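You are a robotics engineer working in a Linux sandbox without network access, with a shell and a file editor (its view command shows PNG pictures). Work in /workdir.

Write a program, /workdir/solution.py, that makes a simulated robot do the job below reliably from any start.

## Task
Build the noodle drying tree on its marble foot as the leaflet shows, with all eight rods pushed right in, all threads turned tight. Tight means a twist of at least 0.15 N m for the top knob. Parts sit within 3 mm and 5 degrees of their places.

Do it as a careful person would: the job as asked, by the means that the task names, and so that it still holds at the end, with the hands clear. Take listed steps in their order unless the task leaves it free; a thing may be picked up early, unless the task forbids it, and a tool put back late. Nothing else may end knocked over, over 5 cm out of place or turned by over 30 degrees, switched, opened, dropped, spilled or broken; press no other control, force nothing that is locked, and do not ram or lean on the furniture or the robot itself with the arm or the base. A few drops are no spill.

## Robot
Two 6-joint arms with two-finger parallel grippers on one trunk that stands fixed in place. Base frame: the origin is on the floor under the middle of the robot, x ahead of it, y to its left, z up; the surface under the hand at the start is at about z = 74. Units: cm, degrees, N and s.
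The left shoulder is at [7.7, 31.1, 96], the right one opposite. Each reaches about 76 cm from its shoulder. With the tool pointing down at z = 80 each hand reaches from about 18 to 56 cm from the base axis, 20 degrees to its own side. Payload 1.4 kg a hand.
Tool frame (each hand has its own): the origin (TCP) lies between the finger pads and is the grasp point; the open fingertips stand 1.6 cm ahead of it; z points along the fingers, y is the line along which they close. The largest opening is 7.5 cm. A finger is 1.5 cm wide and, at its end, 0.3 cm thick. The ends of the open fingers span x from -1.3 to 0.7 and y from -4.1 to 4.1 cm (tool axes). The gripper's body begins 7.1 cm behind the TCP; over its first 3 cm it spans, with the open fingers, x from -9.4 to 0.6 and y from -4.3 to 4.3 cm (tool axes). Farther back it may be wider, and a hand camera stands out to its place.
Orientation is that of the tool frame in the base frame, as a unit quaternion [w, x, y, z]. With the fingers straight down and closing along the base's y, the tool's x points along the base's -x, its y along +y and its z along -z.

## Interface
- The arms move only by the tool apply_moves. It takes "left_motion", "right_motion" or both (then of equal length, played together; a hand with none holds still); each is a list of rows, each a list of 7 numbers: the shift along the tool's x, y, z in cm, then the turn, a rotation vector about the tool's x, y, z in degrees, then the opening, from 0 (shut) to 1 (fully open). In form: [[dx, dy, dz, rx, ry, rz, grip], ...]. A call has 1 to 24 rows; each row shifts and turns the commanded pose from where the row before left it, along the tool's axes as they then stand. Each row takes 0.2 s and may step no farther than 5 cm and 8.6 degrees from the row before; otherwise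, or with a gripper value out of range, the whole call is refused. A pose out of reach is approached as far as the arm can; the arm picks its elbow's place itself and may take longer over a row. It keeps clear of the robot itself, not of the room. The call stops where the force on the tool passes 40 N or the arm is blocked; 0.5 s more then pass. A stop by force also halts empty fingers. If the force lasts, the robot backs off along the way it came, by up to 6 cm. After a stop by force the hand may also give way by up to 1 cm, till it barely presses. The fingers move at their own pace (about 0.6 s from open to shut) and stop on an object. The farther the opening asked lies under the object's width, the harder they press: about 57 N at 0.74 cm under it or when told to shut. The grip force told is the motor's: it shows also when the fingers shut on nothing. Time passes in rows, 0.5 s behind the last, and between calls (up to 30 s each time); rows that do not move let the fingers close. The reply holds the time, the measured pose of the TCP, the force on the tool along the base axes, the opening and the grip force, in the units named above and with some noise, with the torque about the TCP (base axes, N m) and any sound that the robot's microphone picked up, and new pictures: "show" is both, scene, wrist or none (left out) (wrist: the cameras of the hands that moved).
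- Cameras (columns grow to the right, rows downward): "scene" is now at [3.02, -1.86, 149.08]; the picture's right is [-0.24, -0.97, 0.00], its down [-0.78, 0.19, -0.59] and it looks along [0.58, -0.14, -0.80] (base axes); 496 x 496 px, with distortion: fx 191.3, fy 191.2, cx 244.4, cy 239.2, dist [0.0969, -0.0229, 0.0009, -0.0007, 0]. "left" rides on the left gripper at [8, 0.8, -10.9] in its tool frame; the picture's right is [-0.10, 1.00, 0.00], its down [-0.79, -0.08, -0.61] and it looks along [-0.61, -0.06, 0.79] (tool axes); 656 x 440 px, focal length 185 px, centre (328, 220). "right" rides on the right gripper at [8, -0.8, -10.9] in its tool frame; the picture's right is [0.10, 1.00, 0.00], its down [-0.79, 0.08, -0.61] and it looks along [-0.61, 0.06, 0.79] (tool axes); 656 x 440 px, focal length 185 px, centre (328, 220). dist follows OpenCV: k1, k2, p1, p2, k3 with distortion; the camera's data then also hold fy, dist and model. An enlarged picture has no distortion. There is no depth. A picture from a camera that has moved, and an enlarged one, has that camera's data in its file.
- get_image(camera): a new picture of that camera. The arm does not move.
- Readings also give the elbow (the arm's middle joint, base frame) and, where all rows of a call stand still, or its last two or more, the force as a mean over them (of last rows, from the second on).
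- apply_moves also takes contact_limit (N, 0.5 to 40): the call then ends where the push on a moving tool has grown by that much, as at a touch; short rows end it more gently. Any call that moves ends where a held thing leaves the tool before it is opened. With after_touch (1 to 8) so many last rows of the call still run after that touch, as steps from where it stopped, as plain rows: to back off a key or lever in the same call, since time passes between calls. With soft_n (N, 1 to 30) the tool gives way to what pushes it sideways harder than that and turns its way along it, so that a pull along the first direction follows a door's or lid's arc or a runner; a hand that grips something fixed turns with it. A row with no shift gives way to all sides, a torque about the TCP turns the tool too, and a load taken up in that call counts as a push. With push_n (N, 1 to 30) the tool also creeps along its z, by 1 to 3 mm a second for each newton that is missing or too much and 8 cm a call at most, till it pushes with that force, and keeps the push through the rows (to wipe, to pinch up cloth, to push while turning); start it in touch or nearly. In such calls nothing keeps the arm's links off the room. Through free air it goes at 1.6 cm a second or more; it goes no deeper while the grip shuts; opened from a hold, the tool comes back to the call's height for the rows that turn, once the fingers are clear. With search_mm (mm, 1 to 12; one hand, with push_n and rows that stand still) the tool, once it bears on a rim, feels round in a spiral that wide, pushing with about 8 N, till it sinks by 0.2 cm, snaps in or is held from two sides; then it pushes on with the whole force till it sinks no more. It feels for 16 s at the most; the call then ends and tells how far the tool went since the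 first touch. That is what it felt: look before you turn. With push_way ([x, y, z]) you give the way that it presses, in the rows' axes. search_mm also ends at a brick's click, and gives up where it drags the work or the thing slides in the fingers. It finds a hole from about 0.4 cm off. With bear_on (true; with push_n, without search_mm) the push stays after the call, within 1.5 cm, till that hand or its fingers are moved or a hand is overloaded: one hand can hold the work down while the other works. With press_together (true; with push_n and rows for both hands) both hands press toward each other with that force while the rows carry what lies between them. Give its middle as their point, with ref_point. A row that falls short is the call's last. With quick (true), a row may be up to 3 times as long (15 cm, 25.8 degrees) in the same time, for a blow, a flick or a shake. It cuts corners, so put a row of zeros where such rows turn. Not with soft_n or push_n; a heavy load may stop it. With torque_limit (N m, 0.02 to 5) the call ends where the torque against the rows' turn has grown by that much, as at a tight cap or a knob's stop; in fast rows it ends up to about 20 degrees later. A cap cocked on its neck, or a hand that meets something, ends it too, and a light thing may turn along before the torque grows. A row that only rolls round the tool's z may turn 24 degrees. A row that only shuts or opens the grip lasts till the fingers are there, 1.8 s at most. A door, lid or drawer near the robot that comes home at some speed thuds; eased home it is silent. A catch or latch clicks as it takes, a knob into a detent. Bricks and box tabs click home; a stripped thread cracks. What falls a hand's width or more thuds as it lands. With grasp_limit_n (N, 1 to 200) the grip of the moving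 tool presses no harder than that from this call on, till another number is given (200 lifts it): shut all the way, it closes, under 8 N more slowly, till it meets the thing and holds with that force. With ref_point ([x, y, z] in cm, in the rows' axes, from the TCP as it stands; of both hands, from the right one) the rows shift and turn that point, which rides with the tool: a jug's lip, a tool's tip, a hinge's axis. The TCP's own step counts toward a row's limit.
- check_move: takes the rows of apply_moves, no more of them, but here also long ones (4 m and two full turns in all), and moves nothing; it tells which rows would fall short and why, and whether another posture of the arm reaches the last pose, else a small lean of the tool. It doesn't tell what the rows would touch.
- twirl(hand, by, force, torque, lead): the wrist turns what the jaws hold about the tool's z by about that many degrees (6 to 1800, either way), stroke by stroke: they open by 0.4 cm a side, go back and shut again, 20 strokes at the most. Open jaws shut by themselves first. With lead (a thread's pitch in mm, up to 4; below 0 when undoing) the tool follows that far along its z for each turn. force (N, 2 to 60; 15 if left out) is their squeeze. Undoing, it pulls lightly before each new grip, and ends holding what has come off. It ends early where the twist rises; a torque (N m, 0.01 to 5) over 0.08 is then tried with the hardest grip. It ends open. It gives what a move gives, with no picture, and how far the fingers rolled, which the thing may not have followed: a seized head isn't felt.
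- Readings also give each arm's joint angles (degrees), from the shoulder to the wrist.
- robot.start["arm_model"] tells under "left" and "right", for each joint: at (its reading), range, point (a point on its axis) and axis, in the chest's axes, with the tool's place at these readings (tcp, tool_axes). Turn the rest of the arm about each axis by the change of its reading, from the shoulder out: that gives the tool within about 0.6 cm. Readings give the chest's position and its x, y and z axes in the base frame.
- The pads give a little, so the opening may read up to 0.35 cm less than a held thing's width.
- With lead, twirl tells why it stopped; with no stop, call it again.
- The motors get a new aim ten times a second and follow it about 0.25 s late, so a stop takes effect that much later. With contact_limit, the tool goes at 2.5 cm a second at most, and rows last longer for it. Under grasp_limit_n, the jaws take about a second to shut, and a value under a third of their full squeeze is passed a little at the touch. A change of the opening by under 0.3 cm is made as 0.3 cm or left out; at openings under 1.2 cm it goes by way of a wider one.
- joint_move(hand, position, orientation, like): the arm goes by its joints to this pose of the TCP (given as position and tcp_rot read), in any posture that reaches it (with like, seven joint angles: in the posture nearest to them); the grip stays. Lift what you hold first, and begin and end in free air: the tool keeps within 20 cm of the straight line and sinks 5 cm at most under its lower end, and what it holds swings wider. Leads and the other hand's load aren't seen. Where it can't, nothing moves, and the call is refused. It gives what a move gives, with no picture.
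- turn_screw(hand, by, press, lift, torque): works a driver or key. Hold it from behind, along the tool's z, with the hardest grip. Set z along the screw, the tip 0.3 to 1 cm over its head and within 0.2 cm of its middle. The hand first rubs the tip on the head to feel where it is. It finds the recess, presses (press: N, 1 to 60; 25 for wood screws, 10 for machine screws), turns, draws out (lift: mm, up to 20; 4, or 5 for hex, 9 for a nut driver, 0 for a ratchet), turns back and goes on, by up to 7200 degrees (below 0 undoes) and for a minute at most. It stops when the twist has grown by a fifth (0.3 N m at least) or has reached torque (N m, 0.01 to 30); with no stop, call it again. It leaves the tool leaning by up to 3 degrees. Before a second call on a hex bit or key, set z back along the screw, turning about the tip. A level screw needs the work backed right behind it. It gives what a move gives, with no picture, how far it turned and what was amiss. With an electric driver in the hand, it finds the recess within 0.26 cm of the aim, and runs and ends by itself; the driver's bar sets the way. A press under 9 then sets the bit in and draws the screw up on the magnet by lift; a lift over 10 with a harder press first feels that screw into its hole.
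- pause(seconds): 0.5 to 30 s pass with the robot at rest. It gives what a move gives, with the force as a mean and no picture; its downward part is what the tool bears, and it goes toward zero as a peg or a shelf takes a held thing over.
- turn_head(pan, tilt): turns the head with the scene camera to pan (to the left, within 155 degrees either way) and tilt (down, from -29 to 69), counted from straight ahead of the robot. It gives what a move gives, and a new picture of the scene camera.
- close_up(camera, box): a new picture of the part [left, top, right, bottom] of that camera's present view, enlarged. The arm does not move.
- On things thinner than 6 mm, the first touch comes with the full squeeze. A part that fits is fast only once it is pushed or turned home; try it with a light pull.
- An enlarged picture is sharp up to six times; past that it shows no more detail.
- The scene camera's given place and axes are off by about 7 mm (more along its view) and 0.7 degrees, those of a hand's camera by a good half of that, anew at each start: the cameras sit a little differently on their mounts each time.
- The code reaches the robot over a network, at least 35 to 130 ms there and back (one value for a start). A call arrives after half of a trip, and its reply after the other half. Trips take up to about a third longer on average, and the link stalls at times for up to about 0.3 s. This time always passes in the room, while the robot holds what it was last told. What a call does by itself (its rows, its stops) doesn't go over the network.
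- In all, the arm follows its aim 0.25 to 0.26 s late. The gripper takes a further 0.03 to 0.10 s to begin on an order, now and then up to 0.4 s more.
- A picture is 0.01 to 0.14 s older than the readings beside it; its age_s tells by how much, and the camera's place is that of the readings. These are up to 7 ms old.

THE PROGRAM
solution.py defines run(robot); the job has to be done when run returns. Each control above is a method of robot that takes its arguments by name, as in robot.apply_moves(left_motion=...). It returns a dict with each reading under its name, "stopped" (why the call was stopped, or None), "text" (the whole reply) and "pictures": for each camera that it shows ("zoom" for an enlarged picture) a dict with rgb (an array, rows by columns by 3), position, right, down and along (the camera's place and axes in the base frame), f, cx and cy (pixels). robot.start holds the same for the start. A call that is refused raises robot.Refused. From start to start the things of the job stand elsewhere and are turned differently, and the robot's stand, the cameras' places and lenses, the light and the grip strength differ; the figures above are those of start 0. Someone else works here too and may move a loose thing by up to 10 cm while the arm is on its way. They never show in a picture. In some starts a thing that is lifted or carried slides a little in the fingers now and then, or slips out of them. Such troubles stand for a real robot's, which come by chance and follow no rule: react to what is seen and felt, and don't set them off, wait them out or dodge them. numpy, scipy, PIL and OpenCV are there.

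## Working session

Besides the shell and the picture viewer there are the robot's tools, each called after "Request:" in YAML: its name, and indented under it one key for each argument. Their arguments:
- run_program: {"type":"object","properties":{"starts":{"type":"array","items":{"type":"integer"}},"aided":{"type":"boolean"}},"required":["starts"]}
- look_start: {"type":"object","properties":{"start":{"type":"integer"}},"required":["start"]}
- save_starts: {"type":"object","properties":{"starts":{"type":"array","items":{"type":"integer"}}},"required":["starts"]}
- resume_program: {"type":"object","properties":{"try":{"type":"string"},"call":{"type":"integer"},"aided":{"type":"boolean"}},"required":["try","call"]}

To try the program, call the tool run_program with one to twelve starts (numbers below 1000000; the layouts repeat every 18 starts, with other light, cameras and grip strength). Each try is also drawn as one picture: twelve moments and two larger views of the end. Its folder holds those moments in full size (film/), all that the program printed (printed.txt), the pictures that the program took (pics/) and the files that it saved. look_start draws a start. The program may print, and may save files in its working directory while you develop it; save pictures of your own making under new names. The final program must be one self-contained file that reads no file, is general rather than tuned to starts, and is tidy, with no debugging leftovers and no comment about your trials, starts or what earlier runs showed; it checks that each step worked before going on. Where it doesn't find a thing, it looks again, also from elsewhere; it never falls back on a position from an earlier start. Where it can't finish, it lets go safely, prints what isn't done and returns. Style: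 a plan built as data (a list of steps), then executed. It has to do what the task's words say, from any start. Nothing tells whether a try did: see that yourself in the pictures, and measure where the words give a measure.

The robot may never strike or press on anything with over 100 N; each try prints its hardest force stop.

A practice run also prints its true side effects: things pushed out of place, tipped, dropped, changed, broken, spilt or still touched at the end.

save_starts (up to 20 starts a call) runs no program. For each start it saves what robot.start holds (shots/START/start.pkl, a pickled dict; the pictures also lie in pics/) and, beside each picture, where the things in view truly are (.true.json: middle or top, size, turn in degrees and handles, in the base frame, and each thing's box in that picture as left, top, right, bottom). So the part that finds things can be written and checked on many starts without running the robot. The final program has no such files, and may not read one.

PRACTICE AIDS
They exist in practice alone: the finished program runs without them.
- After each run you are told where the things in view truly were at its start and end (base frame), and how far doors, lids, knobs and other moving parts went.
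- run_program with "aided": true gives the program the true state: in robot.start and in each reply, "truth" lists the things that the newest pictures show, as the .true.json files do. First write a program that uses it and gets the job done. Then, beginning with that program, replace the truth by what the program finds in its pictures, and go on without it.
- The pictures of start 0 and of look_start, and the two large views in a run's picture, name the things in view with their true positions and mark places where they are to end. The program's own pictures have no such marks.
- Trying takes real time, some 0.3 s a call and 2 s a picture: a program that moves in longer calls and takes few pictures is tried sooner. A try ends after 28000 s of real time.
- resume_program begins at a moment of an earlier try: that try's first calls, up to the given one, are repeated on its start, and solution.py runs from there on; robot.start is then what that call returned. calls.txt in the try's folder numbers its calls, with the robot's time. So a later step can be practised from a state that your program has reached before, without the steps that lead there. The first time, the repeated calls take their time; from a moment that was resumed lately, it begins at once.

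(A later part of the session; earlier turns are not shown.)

```bash
cd /workdir && cat src/a_geom.py src/b_shape.py src/c_parts.py
```

```text
# ---------------------------------------------------------------- geometry

X, Y, Z = np.eye(3)


def unit(v):
    v = np.asarray(v, float)
    return v / np.maximum(np.linalg.norm(v, axis=-1, keepdims=True), 1e-12)


def rot(degrees):
    """Rotation matrix of a rotation vector given in degrees."""
    return cv2.Rodrigues(np.radians(np.asarray(degrees, float)))[0]


def rotvec(R):
    return np.degrees(Rotation.from_matrix(R[:3, :3]).as_rotvec())


def pose(p=(0, 0, 0), R=None):
    T = np.eye(4)
    T[:3, 3] = p
    if R is not None:
        T[:3, :3] = R[:3, :3]
    return T


def shift(x=0.0, y=0.0, z=0.0):
    return pose((x, y, z))


def turn(axis, degrees):
    return pose(R=rot(np.asarray(axis, float) * degrees))


def inv(T):
    return pose(-T[:3, :3].T @ T[:3, 3], T[:3, :3].T)


def apply(T, points):
    return np.asarray(points, float) @ T[:3, :3].T + T[:3, 3]


def nudged(T, d):
    """T shifted by d[:3] and turned about its own origin by d[3:], in the outer axes."""
    return pose(T[:3, 3] + d[:3], rot(d[3:6]) @ T[:3, :3])


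def offset(T, base):
    """The nudge that takes base to T."""
    return np.r_[T[:3, 3] - base[:3, 3], rotvec(T[:3, :3] @ base[:3, :3].T)]


def frame(p, z, x=X):
    """Pose at p with its z axis along z and its x axis as near to x as can be."""
    z = unit(z)
    if np.linalg.norm(np.cross(z, x)) < 1e-6:
        x = np.roll(x, 1)
    y = unit(np.cross(z, x))
    return pose(p, np.column_stack([np.cross(y, z), y, z]))


def heading(v):
    return float(np.degrees(np.arctan2(v[1], v[0])))


def level(degrees):
    return np.array([np.cos(np.radians(degrees)), np.sin(np.radians(degrees)), 0.0])


def angle(a, b):
    return float(np.degrees(np.arccos(np.clip(unit(a) @ unit(b), -1, 1))))


def wrap(degrees, period=360.0):
    return (degrees + period / 2) % period - period / 2


def norm(v):
    return float(np.linalg.norm(v))


def twice(T):
    """The rotation of T, for both halves of a nudge."""
    return np.kron(np.eye(2), T[:3, :3])


def doubt(shifts, turns, axes=np.eye(3)):
    """Covariance of a nudge, from standard deviations in cm and degrees along some axes."""
    deviations = np.r_[np.broadcast_to(shifts, 3), np.broadcast_to(turns, 3)]
    return twice(axes) @ np.diag(deviations ** 2.0) @ twice(axes).T


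def firmness(shifts, turns, axes=np.eye(3)):
    """The inverse of that covariance; a deviation may be infinite."""
    return doubt(1 / np.asarray(shifts, float), 1 / np.asarray(turns, float), axes)
# ---------------------------------------------------------------- shapes

class Convex:
    """The convex hull of some points, as planes."""

    def __init__(self, points):
        self.points = np.asarray(points, float)
        planes = np.unique(ConvexHull(self.points).equations.round(6), axis=0)
        self.normals, self.offsets = planes[:, :3], planes[:, 3]
        self.low, self.high = self.points.min(axis=0), self.points.max(axis=0)

    def hides(self, points, eye, grow):
        """Which of the points it hides from the eye, when grown by so much."""
        start = points @ self.normals.T + self.offsets - grow
        rate = (eye - points) @ self.normals.T
        cross = -start / np.where(np.abs(rate) < 1e-9, 1e-9, rate)
        enter = np.where(rate < 0, cross, 0).max(axis=1)
        leave = np.where(rate >= 0, cross, 1).min(axis=1)
        return np.maximum(enter, 0) < np.minimum(leave, 1)

    def distance(self, points):
        return (points @ self.normals.T + self.offsets).max(axis=-1)


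def square(side, centre=(0, 0), degrees=0.0):
    corners = [level(degrees + 45 + 90 * k)[:2] * side / np.sqrt(2) for k in range(4)]
    return np.array(corners) + centre


def circle(radius, count=16):
    return np.array([level(360 * k / count)[:2] * radius for k in range(count)])


def at_height(outline, z):
    return np.column_stack([outline, np.full(len(outline), float(z))])


def block(xs, ys, zs):
    return Convex(list(itertools.product(xs, ys, zs)))


class Shape:
    """A rigid thing as the cameras see it: points on its edges, round flanks, solid pieces."""

    def __init__(self, spacing=0.15, bare=False):
        self.spacing, self.bare = spacing, bare
        self.edges, self.creased = np.zeros((0, 4, 3)), np.zeros(0, bool)
        self.flanks = np.zeros((0, 3))
        self.solids, self.core, self.slabs = [], None, []

    def add(self, rows, sharp=True):
        """Take in edge points as rows of point, tangent and the normals of the two faces."""
        self.edges = np.concatenate([self.edges, rows])
        self.creased = np.r_[self.creased, [sharp and row[2] @ row[3] < 0.85 for row in rows]]
        return self

    def edge(self, a, b, face, other_face):
        count = max(2, int(norm(b - a) / self.spacing))
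        self.add([[a + (b - a) * (k + 0.5) / count, unit(b - a), unit(face), unit(other_face)]
                  for k in range(count)])

    def prism(self, outline, low, high, ends=(True, True), hollow=False):
        """The edges of an upright prism, or of a hole of that form."""
        for a, b, c in zip(outline, np.roll(outline, -1, 0), np.roll(outline, -2, 0)):
            bottom, top = at_height([a, b, c], low), at_height([a, b, c], high)
            side, following = np.cross(np.diff(top, axis=0), Z) * (-1 if hollow else 1)
            if high > low:
                self.edge(bottom[1], top[1], side, following)
            if ends[0]:
                self.edge(bottom[0], bottom[1], side, -Z)
            if ends[1]:
                self.edge(top[0], top[1], side, Z)
        return self

    def tower(self, profile):
        """A square body about z from (side, height) points."""
        rings = [at_height(square(side), z) for side, z in profile]
        bands = [np.cross(np.roll(a, -1, 0) - a, b - a) for a, b in zip(rings, rings[1:])]
        faces = [[-Z] * 4] + bands + [[Z] * 4]
        for k, ring in enumerate(rings):
            for j in range(4):
                self.edge(ring[j], ring[(j + 1) % 4], faces[k][j], faces[k + 1][j])
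        for a, b, band in zip(rings, rings[1:], bands):
            if b[0, 2] > a[0, 2]:
                self.solids.append(Convex(np.vstack([a, b])))
                for j in range(4):
                    self.edge(a[j], b[j], band[j - 1], band[j])
        return self

    def solid(self, outline, low, high):
        self.solids.append(Convex(np.vstack([at_height(outline, low), at_height(outline, high)])))
        return self

    def walls(self, outline, hole, low, high):
        """Solid pieces between an outline and a square hole in it."""
        for a, b in zip(hole, np.roll(hole, -1, 0)):
            out = unit(a + b - 2 * hole.mean(axis=0))
            depth = (outline - a) @ out
            points = list(outline[depth > 0])
            for p, q, u, v in zip(outline, np.roll(outline, -1, 0), depth, np.roll(depth, -1)):
                if u * v < 0:
                    points.append(p + (q - p) * u / (u - v))
            self.solid(np.array(points), low, high)
        return self

    def ring(self, T, radius, slopes, sharp=True):
        """A circular edge about T's z between two faces, given as (outward, upward) normals."""
        rows, count = [], max(28, int(6 * radius / self.spacing))
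        for k in range(count):
            out = level(360 * k / count)
            faces = [unit(out * r + Z * z) for r, z in slopes]
            rows.append(np.array([out * radius, np.cross(Z, out), *faces]) @ T[:3, :3].T)
            rows[-1][0] += T[:3, 3]
        return self.add(rows, sharp)

    def lathe(self, profile, rims=()):
        """A round body about z from (radius, height) points, with sharp edges at the named ones."""
        profile = np.array(profile, float)
        steps = np.diff(profile, axis=0)
        faces = [(0, -1)] + [(dz, -dr) for dr, dz in steps] + [(0, 1)]
        for k, (r, z) in enumerate(profile):
            self.ring(shift(z=z), r, faces[k:k + 2], k in rims)
        for (r, z), (dr, dz) in zip(profile, steps):
            if dz > 0:
                count = max(1, int(dz / self.spacing))
                part = (np.arange(count) + 0.5) / count
                rows = np.column_stack([r + dr * part, z + dz * part, np.full(count, dr / dz)])
                self.flanks = np.vstack([self.flanks, rows])
                self.solids.append(Convex(np.vstack([at_height(circle(r), z),
                                                     at_height(circle(r + dr), z + dz)])))
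        return self

    def slab(self, x, y, halves, top):
        """Note a flat top on which things may lie."""
        self.slabs.append((shift(x, y, top), halves))
        return self

    def outline(self, eye):
        """Points and tangents of the edges that face an eye given in the shape's own frame."""
        points, tangents, first, second = self.edges.transpose(1, 0, 2)
        sight = unit(eye - points)
        facing = np.sort([(sight * first).sum(1), (sight * second).sum(1)], axis=0)
        shown = (facing[1] > 0) & ((facing[0] <= 0) | ((facing[0] > 0.1) & self.creased))
        points, tangents = [points[shown]], [tangents[shown]]
        radius, height, slope = self.flanks.T
        cosine = (radius + slope * (eye[2] - height)) / max(norm(eye[:2]), 1e-6)
        real = np.abs(cosine) < 0.97
        for side in (-1, 1):
            phi = np.arctan2(eye[1], eye[0]) + side * np.arccos(cosine[real])
            out = np.column_stack([np.cos(phi), np.sin(phi), 0 * phi])
            points.append(out * radius[real, None] + height[real, None] * Z)
            tangents.append(unit(out * slope[real, None] + Z))
        return np.vstack(points), np.vstack(tangents)

    def showing(self, T, eye):
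        """The part of that outline which the shape at T does not hide itself."""
        points, tangents = self.outline(apply(inv(T), eye))
        keep = slice(None) if self.bare else ~self.hides(T, apply(T, points), eye, -0.015)
        return points[keep], tangents[keep]

    def hides(self, T, points, eye, grow):
        back = inv(T)
        points, eye = apply(back, points), apply(back, eye)
        hidden, sights = np.zeros(len(points), bool), unit(points - eye)
        for solid in self.solids:
            aside = np.linalg.norm(np.cross(sights, (solid.low + solid.high) / 2 - eye), axis=1)
            near = aside < norm(solid.high - solid.low) / 2 + 2 * abs(grow)
            if near.any():
                hidden[near] |= solid.hides(points[near], eye, grow)
        return hidden

    def corners(self):
        return np.vstack([solid.points for solid in self.solids])

    def filling(self):
        """Points inside the piece that has the thing's colour."""
        solids, rng = self.core or self.solids, np.random.default_rng(0)
        sizes = np.array([norm(solid.high - solid.low) for solid in solids])
        picks = [solids[k].points for k in rng.choice(len(solids), 50, p=sizes / sizes.sum())]
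        return np.array([rng.dirichlet(np.full(len(p), 1.5 / len(p))) @ p * 0.85 + 0.15 * p.mean(axis=0) for p in picks])

    def middle(self):
        points = np.vstack([solid.points for solid in self.core or self.solids])
        return (points.min(axis=0) + points.max(axis=0)) / 2
# ---------------------------------------------------------------- the parts and the hand

TABLE = 74.0
FOOT_HEIGHT, POST_HOLE_DEPTH, STICK_HOLE_DEPTH = 3.2, 2.4, 2.2
STICK_HOLE = (5.0, -5.0)
SHOULDER, POST_TOP, POST_LENGTH = 15.2, 23.7, 24.9
HUB_HEIGHT, SPACER_HEIGHT, KNOB_HEIGHT = 2.6, 3.4, 3.4
ROD_LENGTH, HUB_RADIUS = 14.0, 3.0
RACK = [frame((-ROD_LENGTH / 2, 3.4 * (k - 3.5), 1.3), X, Z) for k in range(8)]


def foot_shape():
    """Origin in the middle of the top face."""
    shape = Shape(0.3).prism(square(15), -FOOT_HEIGHT, 0)
    shape.walls(square(15), square(2.48), -FOOT_HEIGHT, 0).slab(0, 0, (7.5, 7.5), 0)
    shape.slab(0, 0, (1.24, 1.24), 0).slab(*STICK_HOLE, (0.55, 0.55), 0)
    shape.spacing = 0.12
    shape.prism(square(2.48), -POST_HOLE_DEPTH, 0, (False, True), hollow=True)
    return shape.prism(square(1.09, STICK_HOLE), -STICK_HOLE_DEPTH, 0, (False, True), hollow=True)


def stick_shape():
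    """Origin at the blue end."""
    shape = Shape(0.12).tower([(0.69, 0), (1, 0.3), (1, 14)]).prism(square(1), 11, 11, (True, False))
    shape.core = Shape().solid(square(0.8), 0, 11).solids
    return shape


def post_shape():
    """Origin at the thick end."""
    profile = [(2, 0), (2.4, 0.3), (2.4, SHOULDER), (1.6, SHOULDER), (1.6, POST_TOP - 0.3), (1.2, POST_TOP)]
    return Shape(0.15).tower(profile).lathe([(0.36, POST_TOP), (0.36, POST_LENGTH)], rims=(1,))


def hub_shape(hole_turn):
    """Origin in the middle of the underside; the rods' holes face along x and y."""
    outline = np.array([apply(turn(Z, 90 * k), (3, y, 0))[:2] for k in range(4) for y in (-1.8, 1.8)])
    hole = square(1.66, degrees=hole_turn)
    shape = Shape(0.15).prism(outline, 0, HUB_HEIGHT).prism(hole, 0, HUB_HEIGHT, hollow=True)
    for k in range(4):
        mouth = frame(level(90 * k) * 3 + Z * HUB_HEIGHT / 2, level(90 * k))
        shape.ring(mouth, 0.52, [(0, 1), (0, -1)])
    return shape.walls(outline, hole, 0, HUB_HEIGHT)


def spacer_shape():
    shape = Shape(0.1).prism(square(2.57), 0, SPACER_HEIGHT)
    shape.prism(square(1.67), 0, SPACER_HEIGHT, hollow=True)
    return shape.walls(square(2.57), square(1.67), 0, SPACER_HEIGHT)


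def knob_shape():
    profile = [(1.39, 0), (1.39, 1.3), (1.69, 2.0), (1.59, 2.8), (0.89, KNOB_HEIGHT)]
    return Shape(0.08).lathe(profile, rims=(0, 4))


def rod_shape():
    profile = [(0.37, 0), (0.5, 0.15), (0.5, ROD_LENGTH - 0.15), (0.37, ROD_LENGTH)]
    return Shape(0.2).lathe(profile, rims=(0, 3))


def board_shape(length, width, bars):
    """Origin in the middle of the top face; bars run along y, given as (x, y, length, height)."""
    outline = square(1) * (length, width)
    shape = Shape(0.5).prism(outline, -1, 0).solid(outline, -1, 0).slab(0, 0, (length / 2, width / 2), 0)
    shape.core = shape.solids[:1]
    for x, y, span, height in bars:
        shape.solid(square(1) * (0.85, span) + (x, y), 0, height).slab(x, y, (0.42, span / 2), min(height, 0.8))
    return shape


def leaflet_shape(width=42.0, back=0.42):
    """Origin in the middle of the lower edge; it leans back along x. Only its lowest strip is drawn."""
    def sheet(height):
        return np.array([(0, -1, 0), (back, -1, 1), (back, 1, 1), (0, 1, 0)]) * (height, width / 2, height)

    shape, front, strip = Shape(0.4, bare=True), np.array([-1, 0, back]), sheet(5)
    for k in (0, 2, 3):
        shape.edge(strip[k], strip[(k + 1) % 4], front, -front)
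    shape.core, shape.solids = ([Convex(np.vstack([sheet(h), sheet(h) + 0.3 * X]))] for h in (5, 27))
    return shape


SHAPES = {'post board': board_shape(29, 26, [(-6.1, 4.5, 3, 0.8), (2.9, 4.5, 3, 0.8), (6.7, 10, 4, 0.4)]),
          'rod board': board_shape(19, 28, [(x, 0, 26.4, 1.25) for x in (-5, 5)]),
          'leaflet': leaflet_shape(), 'foot': foot_shape(), 'stick': stick_shape(), 'post': post_shape(),
          'dark hub': hub_shape(0), 'spacer': spacer_shape(), 'red hub': hub_shape(45),
          'knob': knob_shape(), 'rod': rod_shape()}


def kind_of(name):
    return name.rstrip(' 0123456789')


def shape_of(name):
    return SHAPES[kind_of(name)]


PLATE = Shape().solid(square(1) * (24.7, 87) + (3.65, 0), 79, 85.3)
OPEN = 7.5
FINGER_SECTIONS = [(1.6, -0.6, 0, 0.3), (0.9, -1.0, 0, 0.4), (-1.1, -2.8, 0.05, 0.75),
                   (-4.0, -5.6, 0.2, 1.95), (-6.5, -9.4, 0.3, 2.9)]
FINGER_EDGES = [((0.58, 0.33, 1.2), (0.59, 0.70, -0.9)), ((0.63, 1.03, -1.9), (0.64, 2.16, -4.6)),
                ((-0.95, -0.04, 0.9), (-4.15, 0.16, -2.6)), ((0.58, 0.04, 1.6), (0.58, 0.18, 1.6))]


@functools.cache
def gripper_shape(gap):
    """The gripper in the tool frame: the fingers' outlines and all that blocks a view."""
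    shape = Shape(0.12, bare=True)
    for side in (-1, 1):
        for a, b in np.add(FINGER_EDGES, (0, gap / 2, 0)) * (1, side, 1):
            shape.edge(a, b, X - Z, Z - X)
        for pair in zip(FINGER_SECTIONS, FINGER_SECTIONS[1:]):
            shape.solids.append(Convex([(x, side * (gap / 2 + y), z) for z, back, *ys in pair
                                        for x in (back, 0.65) for y in ys]))
    half = max(4.3, gap / 2 + 2.9)
    shape.solids.append(block((-9.4, 0.65), (-half, half), (-9.8, -6.3)))
    shape.solids.append(block((-7.4, -1.4), (-3, 3), (-22, -9.8)))
    return shape
```

```bash
cd /workdir && cat src/c_view.py src/c_wfind.py
```

```text
# ---------------------------------------------------------------- pictures and edge fitting

DIRECTIONS = 12
# Hue and its leeway in degrees, least and most saturation.
COLOURS = {'red': (0, 13, 0.45, 1), 'brown': (19, 13, 0.3, 1), 'wood': (42, 20, 0.1, 1),
           'blue': (212, 22, 0.3, 1), 'green': (135, 48, 0.08, 1), 'pale': (0, 180, 0, 0.33)}


def direction_of(normals):
    return np.round(np.arctan2(normals[:, 1], normals[:, 0]) / np.pi * DIRECTIONS).astype(int) % DIRECTIONS


class View:
    """A picture, the pose of its camera and the things that may stand in its way."""

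    def __init__(self, picture, camera, name=None):
        self.rgb = np.ascontiguousarray(picture['rgb'])
        self.f, self.centre = picture['f'], np.array([picture['cx'], picture['cy']]) - 0.5
        self.camera, self.name, self.screens, self.crossed = camera, name, [], set()
        self.size = np.array(self.rgb.shape[1::-1])
        self.bend, self.slopes, self.maps, self.tints = np.eye(4), {}, {}, {}
        self.blanked = np.zeros(self.rgb.shape[:2], bool)

    def project(self, points):
        local = apply(inv(self.camera), points)
        return local[..., :2] / np.maximum(local[..., 2:], 0.5) * self.f + self.centre

    def ray(self, pixel):
        local = np.concatenate([(pixel - self.centre) / self.f, np.ones_like(pixel[..., :1])], -1)
        return unit(local @ self.camera[:3, :3].T)

    def at_level(self, pixel, z):
        ray, eye = self.ray(np.asarray(pixel, float)), self.camera[:3, 3]
        return eye + ray * (z - eye[2]) / ray[..., 2:]

    def inside(self, pixels, margin=3):
        return np.all((pixels > margin) & (pixels < self.size - 1 - margin), axis=-1)

    def slope(self, blur):
        """The picture's gradients along columns and rows, in lightness and two colour axes."""
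        if blur not in self.slopes:
            smooth = cv2.GaussianBlur(self.rgb.astype(np.float32), (0, 0), blur)
            mix = np.array([[0.33, 0.34, 0.33], [0.9, -0.9, 0], [0.4, 0.4, -0.8]], np.float32)
            tones = np.log(smooth + 35) @ mix.T * (100 * blur)
            self.slopes[blur] = [cv2.Sobel(tones, -1, *order, scale=1 / 8)
                                 for order in ((1, 0), (0, 1))]
        return self.slopes[blur]

    def strength(self, pixels, normals, blur, along=(0,)):
        """How clearly an edge with the given normal runs through each pixel (rows of pixels)."""
        nx, ny = normals[..., 0, None], normals[..., 1, None]
        tangents = normals[..., ::-1] * (-1, 1)
        gx = gy = 0
        for step in along:
            at = (pixels + tangents * step).astype(np.float32)
            columns, rows = (cv2.remap(s, at, None, cv2.INTER_LINEAR) for s in self.slope(blur))
            gx, gy = gx + columns / len(along), gy + rows / len(along)
        across = np.linalg.norm(gx * nx + gy * ny, axis=-1)
        return np.maximum(across - np.linalg.norm(gy * nx - gx * ny, axis=-1), 0)

    def evidence(self, reach):
        """For each direction of normals: how surely a sharp edge runs within reach of each pixel."""
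        if reach in self.maps:
            return self.maps[reach]
        if reach:
            disc = cv2.getStructuringElement(cv2.MORPH_ELLIPSE, (2 * reach + 1,) * 2)
            maps = np.array([cv2.blur(cv2.dilate(m, disc), (reach | 1,) * 2) for m in self.evidence(0)])
        else:
            (gx, gy), maps = self.slope(1.0), []
            for k in range(DIRECTIONS):
                nx, ny = map(float, level(180 * k / DIRECTIONS)[:2])
                ys, xs = np.mgrid[-4:5, -4:5]
                line = np.maximum(1 - np.abs(xs * nx + ys * ny), 0) * (np.hypot(xs, ys) < 4.5)
                across, along = (np.sqrt(cv2.transform(cv2.filter2D(g, -1, line / line.sum()) ** 2, np.ones((1, 3))))
                                 for g in (cv2.addWeighted(gx, nx, gy, ny, 0), cv2.addWeighted(gy, nx, gx, -ny, 0)))
                maps.append(cv2.morphologyEx(np.maximum(across - along, 0), cv2.MORPH_TOPHAT, np.ones((7, 7))))
            maps = np.array(maps) ** 2
            maps /= maps + max(1.3 ** 2, 12 * float(np.percentile(maps[:, ::5, ::5], 80)))
        self.maps[reach] = maps
        return maps

    def blank(self, mask, directions=None):
        """Leave a part of the picture, or its edges of some directions, out of further searches."""
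        self.maps = {0: self.evidence(0)}
        for k in range(DIRECTIONS) if directions is None else directions:
            self.maps[0][k % DIRECTIONS][mask] = 0.3
        self.blanked |= mask & (directions is None)

    def tint(self, colour):
        """Where the picture has a colour."""
        if colour not in self.tints:
            tones = cv2.cvtColor(cv2.blur(self.rgb, (3, 3)) / np.float32(255), cv2.COLOR_RGB2HSV)
            (hue, saturation, _), (middle, width, least, most) = cv2.split(tones), COLOURS[colour]
            mask = (np.abs(wrap(hue - middle)) <= width) & (saturation >= least) & (saturation <= most)
            self.tints[colour] = mask & ~(self.tint('green') & (saturation > 0.15)) if colour == 'pale' else mask
        return self.tints[colour]

    def hidden(self, points):
        hidden = np.zeros(len(points), bool)
        for screen, place, grow in self.screens:
            hidden |= screen.hides(place, points, self.camera[:3, 3], grow)
        return hidden

    def visible(self, shape, T):
        """The edge points of a shape at T that show in this picture, with their tangents."""
        points, tangents = shape.showing(T, self.camera[:3, 3])
        keep = self.inside(self.project(apply(T, points)))
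        keep[keep] = ~self.hidden(apply(T, points[keep]))
        return points[keep], tangents[keep]

    def trace(self, T, points, tangents):
        """Pixels of edge points and the edges' normals there."""
        pixels = self.project(apply(T, points))
        run = unit(self.project(apply(T, points + 0.01 * tangents)) - pixels)
        return pixels, run[:, ::-1] * (1, -1)

    def rates(self, T, points, normals):
        """Pixels that edge points move along their normals for each unit of a nudge of T."""
        world = apply(T, points)
        local = apply(inv(self.camera), world)
        push = np.column_stack([normals, -(normals * local[:, :2]).sum(1) / local[:, 2]])
        push = (push * self.f / local[:, 2:]) @ self.camera[:3, :3].T
        return np.hstack([push, np.radians(np.cross(world - T[:3, 3], push))])


def nearest_edges(view, pixels, normals, reach):
    """Distance along each normal to the likeliest edge, and a weight for it."""
    span = int(np.ceil(2.5 * reach)) + 1
    steps = np.arange(-span, span + 1.0)
    lines = pixels[:, None] + normals[:, None] * steps[:, None]
    blur = 1.0 if reach < 5 else 1.8
    power = view.strength(lines, normals[:, None], blur, (-2, 0, 2))
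    left, mid, right = power[:, :-2], power[:, 1:-1], power[:, 2:]
    peak = (mid > left) & (mid >= right)
    place = steps[1:-1] + 0.5 * (left - right) / np.minimum(left - 2 * mid + right, -1e-6) * peak
    weight = peak * mid ** 2 / (mid ** 2 + 2.0 ** 2)
    liking = weight * mid ** 0.3 * np.exp(-0.5 * (place / reach) ** 2)
    rows, best = np.arange(len(pixels)), liking.argmax(axis=1)
    return place[rows, best], weight[rows, best]


@dataclass
class Fit:
    pose: np.ndarray
    information: np.ndarray
    support: float
    count: int


def refine(views, shape, T, prior, belief, reaches=(8, 5, 3, 2, 1.2, 1.0)):
    """Fit a shape's pose to the edges in the views, starting at T and drawn toward prior."""
    information, support, count = np.zeros((6, 6)), 0.0, 0
    for reach in reaches:
        rates, gaps, weights = [], [], []
        for view in views:
            points, tangents = view.visible(shape, T)
            if len(points):
                pixels, normals = view.trace(T, points, tangents)
                gap, weight = nearest_edges(view, pixels, normals, reach)
                rates.append(view.rates(T, points, normals))
                gaps.append(gap)
                weights.append(weight)
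        if not rates:
            return Fit(T, np.zeros((6, 6)), 0.0, 0)
        rates, gaps, weights = np.vstack(rates), np.concatenate(gaps), np.concatenate(weights)
        step, drift, count = np.zeros(6), offset(T, prior), len(gaps)
        for _ in range(4):
            trust = weights / (1 + ((gaps - rates @ step) / (0.7 * reach)) ** 2) ** 2
            scaled = rates * (trust * min(0.25, 25 / count) / (0.5 * reach) ** 2)[:, None]
            information = scaled.T @ rates
            step = np.linalg.solve(information + belief, scaled.T @ gaps - belief @ drift)
        T = nudged(T, step)
        support = float(np.mean(weights * np.exp(-0.5 * ((gaps - rates @ step) / 1.2) ** 2)))
    return Fit(T, information, support, count)


def spread(count, most):
    return np.linspace(0, count - 1, min(count, most)).astype(int)


def promising(view, shape, prior, cov, tries):
    """A few poses near a prior at which the picture bears the shape's edges out best."""
    points, tangents = view.visible(shape, prior)
    some = spread(len(points), 120)
    normals = view.trace(prior, points[some], tangents[some])[1]
    rates, arms = view.rates(prior, points[some], normals), points[some] @ prior[:3, :3].T
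    metric, belief, rng = rates.T @ rates / len(some), np.linalg.inv(cov), np.random.default_rng(0)
    width = np.sqrt(np.trace(metric @ cov))
    if width < 1.5:
        return [prior]

    def scores(nudges, reach):
        turns = Rotation.from_rotvec(nudges[:, 3:], degrees=True).as_matrix()
        pixels = view.project(arms @ turns.transpose(0, 2, 1) + (prior[:3, 3] + nudges[:, None, :3]))
        columns, rows = np.clip(np.round(pixels).astype(int), 0, view.size - 1).transpose(2, 0, 1)
        found = view.evidence(reach)[direction_of(normals), rows, columns].mean(axis=1)
        return found - 0.003 * ((nudges @ belief) * nudges).sum(axis=1)

    def best_apart(nudges, reach, count):
        nudges, kept = nudges[np.argsort(-scores(nudges, reach))[:1000]], []
        while len(nudges) and len(kept) < count:
            kept.append(nudges[0])
            nudges = nudges[(((nudges - nudges[0]) @ metric) * (nudges - nudges[0])).sum(axis=1) > reach ** 2]
        return np.array(kept)

    reaches = [reach for reach in (10, 5, 3, 2) if reach < max(width / 1.5, 2.5)]
    nudges = rng.multivariate_normal(np.zeros(6), 1.7 * cov, 4000)
    for wider, reach in zip(reaches, reaches[1:] + [1]):
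        kept = best_apart(nudges, wider, 6 * wider)
        near = rng.multivariate_normal(np.zeros(6), np.linalg.inv(2 * belief + 4 * metric / wider ** 2), 100)
        nudges = (kept[:, None] + np.vstack([near, np.zeros(6)])).reshape(-1, 6)
    return [nudged(prior, d) for d in best_apart(nudges, 1, tries)]


def locate(view, shape, prior, cov, tries=3):
    """The best fit of a shape within about three standard deviations of a prior pose."""
    if len(view.visible(shape, prior)[0]) < 8:
        return Fit(prior, np.zeros((6, 6)), 0.0, 0)
    belief = np.linalg.inv(cov)
    fits = [refine([view], shape, T, prior, belief, (3, 2, 1.2, 1.0)) for T in promising(view, shape, prior, cov, tries)]
    return max(fits, key=lambda f: f.support - 0.003 * offset(f.pose, prior) @ belief @ offset(f.pose, prior))


def unbiased(fit, prior, cov):
    """The fit with the prior's pull taken out, for a filter that holds that prior itself."""
    pull = np.linalg.solve(cov, offset(fit.pose, prior))
    step = np.linalg.solve(fit.information + 0.05 * np.linalg.inv(cov), pull)
    return Fit(nudged(fit.pose, step), fit.information, fit.support, fit.count)
# ---------------------------------------------------------------- finding things in a picture

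SCALE = 12.0    # pixels to the cm in a view from above
# For each kind: its colour, and how it may lie as (tilt, spins about its own axis, span of headings).
SLIGHT_SPINS = tuple(range(0, 90, 6))
HUB_LIES = [(0, (0,), 90), (16, SLIGHT_SPINS, 360), (90, (0, 45), 180)]
LOOKS = {'post board': ('wood', [(0, (0,), 180)]), 'rod board': ('wood', [(0, (0,), 180)]),
         'leaflet': ('pale', [(0, (0,), 120)]), 'foot': ('pale', [(0, (0,), 360)]),
         'stick': ('blue', [(90, (0,), 360)]), 'post': ('wood', [(90, (0,), 360)]),
         'dark hub': ('brown', HUB_LIES), 'red hub': ('red', HUB_LIES),
         'spacer': ('wood', [(0, (0,), 90), (25, SLIGHT_SPINS[::2], 360), (90, (0,), 180), (70, (0,), 360)]),
         'knob': ('brown', [(0, (0,), 1), (25, (0,), 360), (78, (0,), 360), (100, (0,), 360), (180, (0,), 1)]),
         'rod': ('wood', [(90, (0,), 180)])}
STANDING = ('foot', 'post board', 'rod board', 'leaflet')


def view_from_above(views, low, high):
    """Pictures from one viewpoint, joined into one that looks straight down on a part of the table."""
    eye = views[0].camera[:3, 3]
    size = np.round((np.asarray(high) - low) * SCALE).astype(int)[::-1]
    picture = {'rgb': np.zeros((size[1], size[0], 3), np.uint8), 'f': SCALE * (eye[2] - TABLE),
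               'cx': (high[1] - eye[1]) * SCALE, 'cy': (high[0] - eye[0]) * SCALE}
    plan = View(picture, frame(eye, -Z, -Y), views[0].name)
    plan.bend, plan.blanked[:] = inv(views[0].camera) @ plan.camera, True
    for view in views:
        lenses = [np.array([[v.f, 0, v.centre[0]], [0, v.f, v.centre[1]], [0, 0, 1]]) for v in (view, plan)]
        warp = lenses[1] @ plan.bend[:3, :3].T @ np.linalg.inv(lenses[0])
        seen = cv2.warpPerspective(np.ones(view.rgb.shape[:2], np.uint8), warp, size, flags=cv2.INTER_NEAREST)
        seen = cv2.erode(seen, np.ones((9, 9))) > 0
        smooth = cv2.GaussianBlur(view.rgb, (0, 0), max(0.1, 0.4 * (view.f / plan.f - 1)))
        plan.rgb[seen], plan.blanked[seen] = cv2.warpPerspective(smooth, warp, size, flags=cv2.INTER_CUBIC)[seen], False
    return plan


def filled(view, polygons, grow=0):
    """A mask of the convex hulls of some groups of pixels."""
    mask = np.zeros(view.rgb.shape[:2], np.uint8)
    for pixels in polygons:
        cv2.fillConvexPoly(mask, cv2.convexHull(np.clip(np.round(pixels), -1e4, 1e4).astype(np.int32)), 1)
    return cv2.dilate(mask, np.ones((2 * grow + 1,) * 2)) > 0


def table_top(view):
    """The mask of the green table with all that lies on it."""
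    green = cv2.morphologyEx(view.tint('green').astype(np.uint8), cv2.MORPH_OPEN, np.ones((25, 25)))
    return filled(view, [np.argwhere(green[::4, ::4])[:, ::-1] * 4] if green.any() else [])


def footprint(view, name, T, grow):
    return filled(view, [view.project(apply(T, solid.points)) for solid in shape_of(name).solids], grow)


def cross_out(view, name, T):
    """Blank what a known thing accounts for; where parts may lie on it, only its rims."""
    if not shape_of(name).slabs:
        view.blank(footprint(view, name, T, 2))
    for top, halves in shape_of(name).slabs:
        rim = apply(T @ top, at_height(square(2) * halves, 0))
        rim = view.project(np.stack([rim, at_height(rim[:, :2], TABLE)], axis=1))
        for sides in ((0, 1), (2, 3)), ((1, 2), (3, 0)):
            strips = [np.vstack([rim[a], rim[b]]) for a, b in sides]
            k = direction_of(strips[0][2:3] - strips[0][:1])[0] + DIRECTIONS // 2
            view.blank(filled(view, strips, 3), (k - 1, k, k + 1))


def candidates(view, kind, lie, colour, allowed, count):
    """Rough poses at which a thing, lying in one way, best matches edges and colour from above."""
    shape, (tilt, spins, span) = SHAPES[kind], lie
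    corners = shape.corners() - shape.middle
    radius = min(np.linalg.norm(corners, axis=1).max(), 20)
    reach = 3 if radius < 6 else 4 if radius < 9 else 6
    step, stride = np.degrees(1.4 * reach / SCALE / radius), 2 * reach // 3
    if len(spins) > 2:
        turns = [rot(level(way) * tilt) @ rot(Z * spin) for way in range(0, span, 45) for spin in spins]
    else:
        ways = np.arange(-span / 2, span / 2, step)
        turns = [rot(Z * way) @ rot(Y * tilt) @ rot(Z * spin) for way in ways for spin in spins]
    edges, tints = view.evidence(reach).reshape(-1), colour.astype(np.float32)
    near = cv2.blur(tints, (int(SCALE * min(radius, 6)),) * 2) > (0.08 if kind in ('stick', 'rod') else 0.3)
    spots = np.argwhere((allowed & near)[::stride, ::stride])[:, ::-1] * stride
    tiles = np.unique(spots // (0.25 * view.f), axis=0, return_inverse=True)[1].ravel()
    flat, found = np.array([1, view.size[0]]), []
    for here, R in itertools.product([spots[tiles == tile] for tile in np.unique(tiles)], turns):
        height, centre = TABLE + 0.7 * (kind not in STANDING) - (corners @ R[2]).min(), here.mean(axis=0)
        T = pose(view.at_level(centre, height), R) @ pose(-shape.middle)
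        fill = np.round(view.project(apply(T, shape.filling)) - centre).astype(int) @ flat
        share = tints.take((here @ flat)[:, None] + fill, mode='clip').mean(axis=1)
        here, share = here[share > 0.45], share[share > 0.45]
        points, tangents = shape.showing(T, view.camera[:3, 3]) if len(here) else ([], [])
        if len(points):
            some = spread(len(points), 70)
            pixels, normals = view.trace(T, points[some], tangents[some])
            rim = np.round(pixels - centre).astype(int) @ flat + direction_of(normals) * tints.size
            scores = edges.take((here @ flat)[:, None] + rim, mode='clip').mean(axis=1) * share ** 0.5
            place = view.at_level(here[scores.argmax()], height)
            found.append((scores.max(), pose(place, R) @ pose(-shape.middle)))
    return [T for _, T in sorted(found, key=lambda f: -f[0])[:count]]


def lowered(view, kind, T, room):
    """A pose moved along the line of sight till the thing rests on what is under it."""
    sight = unit(apply(T, SHAPES[kind].middle) - view.camera[:3, 3])
    shifts = np.arange(-4.5, 4, 0.05)[:, None] * sight / -sight[2]
    points = apply(T, part_points(kind))
    sunk = room.height(points[spread(len(points), 150)] + shifts[:, None]) < -0.3
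    return pose(shifts[max(0, sunk.argmax() - 6)]) @ T


def lying_doubt(kind, T, across, height, tilt, yaw):
    """The doubt about a thing on the table, given for its middle."""
    carry = lever(-T[:3, :3] @ SHAPES[kind].middle)
    return carry @ doubt((across, across, height), (tilt, tilt, yaw)) @ carry.T


def lies_flat(T):
    return np.abs(T[2, :3]).max() > np.cos(np.radians(5))


def tilt_doubt(kind, T):
    return 0.4 if kind in STANDING else 1.5 if lies_flat(T) else 6.0


def mark_for(view, shape, T, colour):
    """How well edges and colour bear a pose out, from 0 to 1, and how much of the thing shows."""
    points, tangents = view.visible(shape, T)
    inner = apply(T, shape.filling)
    inner = view.project(inner[~view.hidden(inner)])
    columns, rows = np.round(inner[view.inside(inner)]).astype(int).T
    if len(points) < 12 or len(rows) < 0.4 * len(shape.filling):
        return 0.0, 0
    pixels, normals = view.trace(T, points, tangents)
    edges = view.evidence(0)[(direction_of(normals), *np.round(pixels).astype(int).T[::-1])]
    length = np.hypot(*(view.project(apply(T, points + shape.spacing * tangents)) - pixels).T)
    return float(np.average(edges, weights=length) * colour[rows, columns].mean() ** 0.5), length.sum()


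def sighting(view, kind, T):
    """Fit a thing near a rough pose; gives a rank among its like, the mark and the pose."""
    belief = np.linalg.inv(lying_doubt(kind, T, 0.4, 0.6, tilt_doubt(kind, T), 4))
    fineness = view.f / norm(T[:3, 3] - view.camera[:3, 3]) / SCALE * (2 if kind in STANDING else 1)
    reaches = [reach for reach in (12, 7, 4, 2.5) if reach < 5.5 * fineness] + [1.5, 1]
    T = refine([view], SHAPES[kind], T, T, belief, reaches).pose
    mark, length = mark_for(view, SHAPES[kind], T, view.tint(LOOKS[kind][0]) & ~view.blanked)
    return (mark - 0.35) * length ** 0.5 * (1 if lies_flat(T) else 0.85), mark, T


def search(view, kind, allowed, room, sharp=None, guesses=()):
    """The likeliest pose of a kind of thing in a view from above, and its mark.

    The poses are judged in the sharp view, if there is one, along with any guesses.
    """
    tint, lies = LOOKS[kind]
    colour, found = view.tint(tint) & ~view.blanked, [(-np.inf, 0.0, None)]
    for T in guesses:
        found.append(sighting(sharp, kind, locate(sharp, SHAPES[kind], T, lying_doubt(kind, T, 0.5, 0.2, 1, 3)).pose))
    for lie in lies:
        for T in candidates(view, kind, lie, colour, allowed, 8 if len(lies) == 1 else 4):
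            found.append(sighting(sharp or view, kind, T if kind in STANDING else lowered(view, kind, T, room)))
    return max(found, key=lambda f: f[0])[1:]
```

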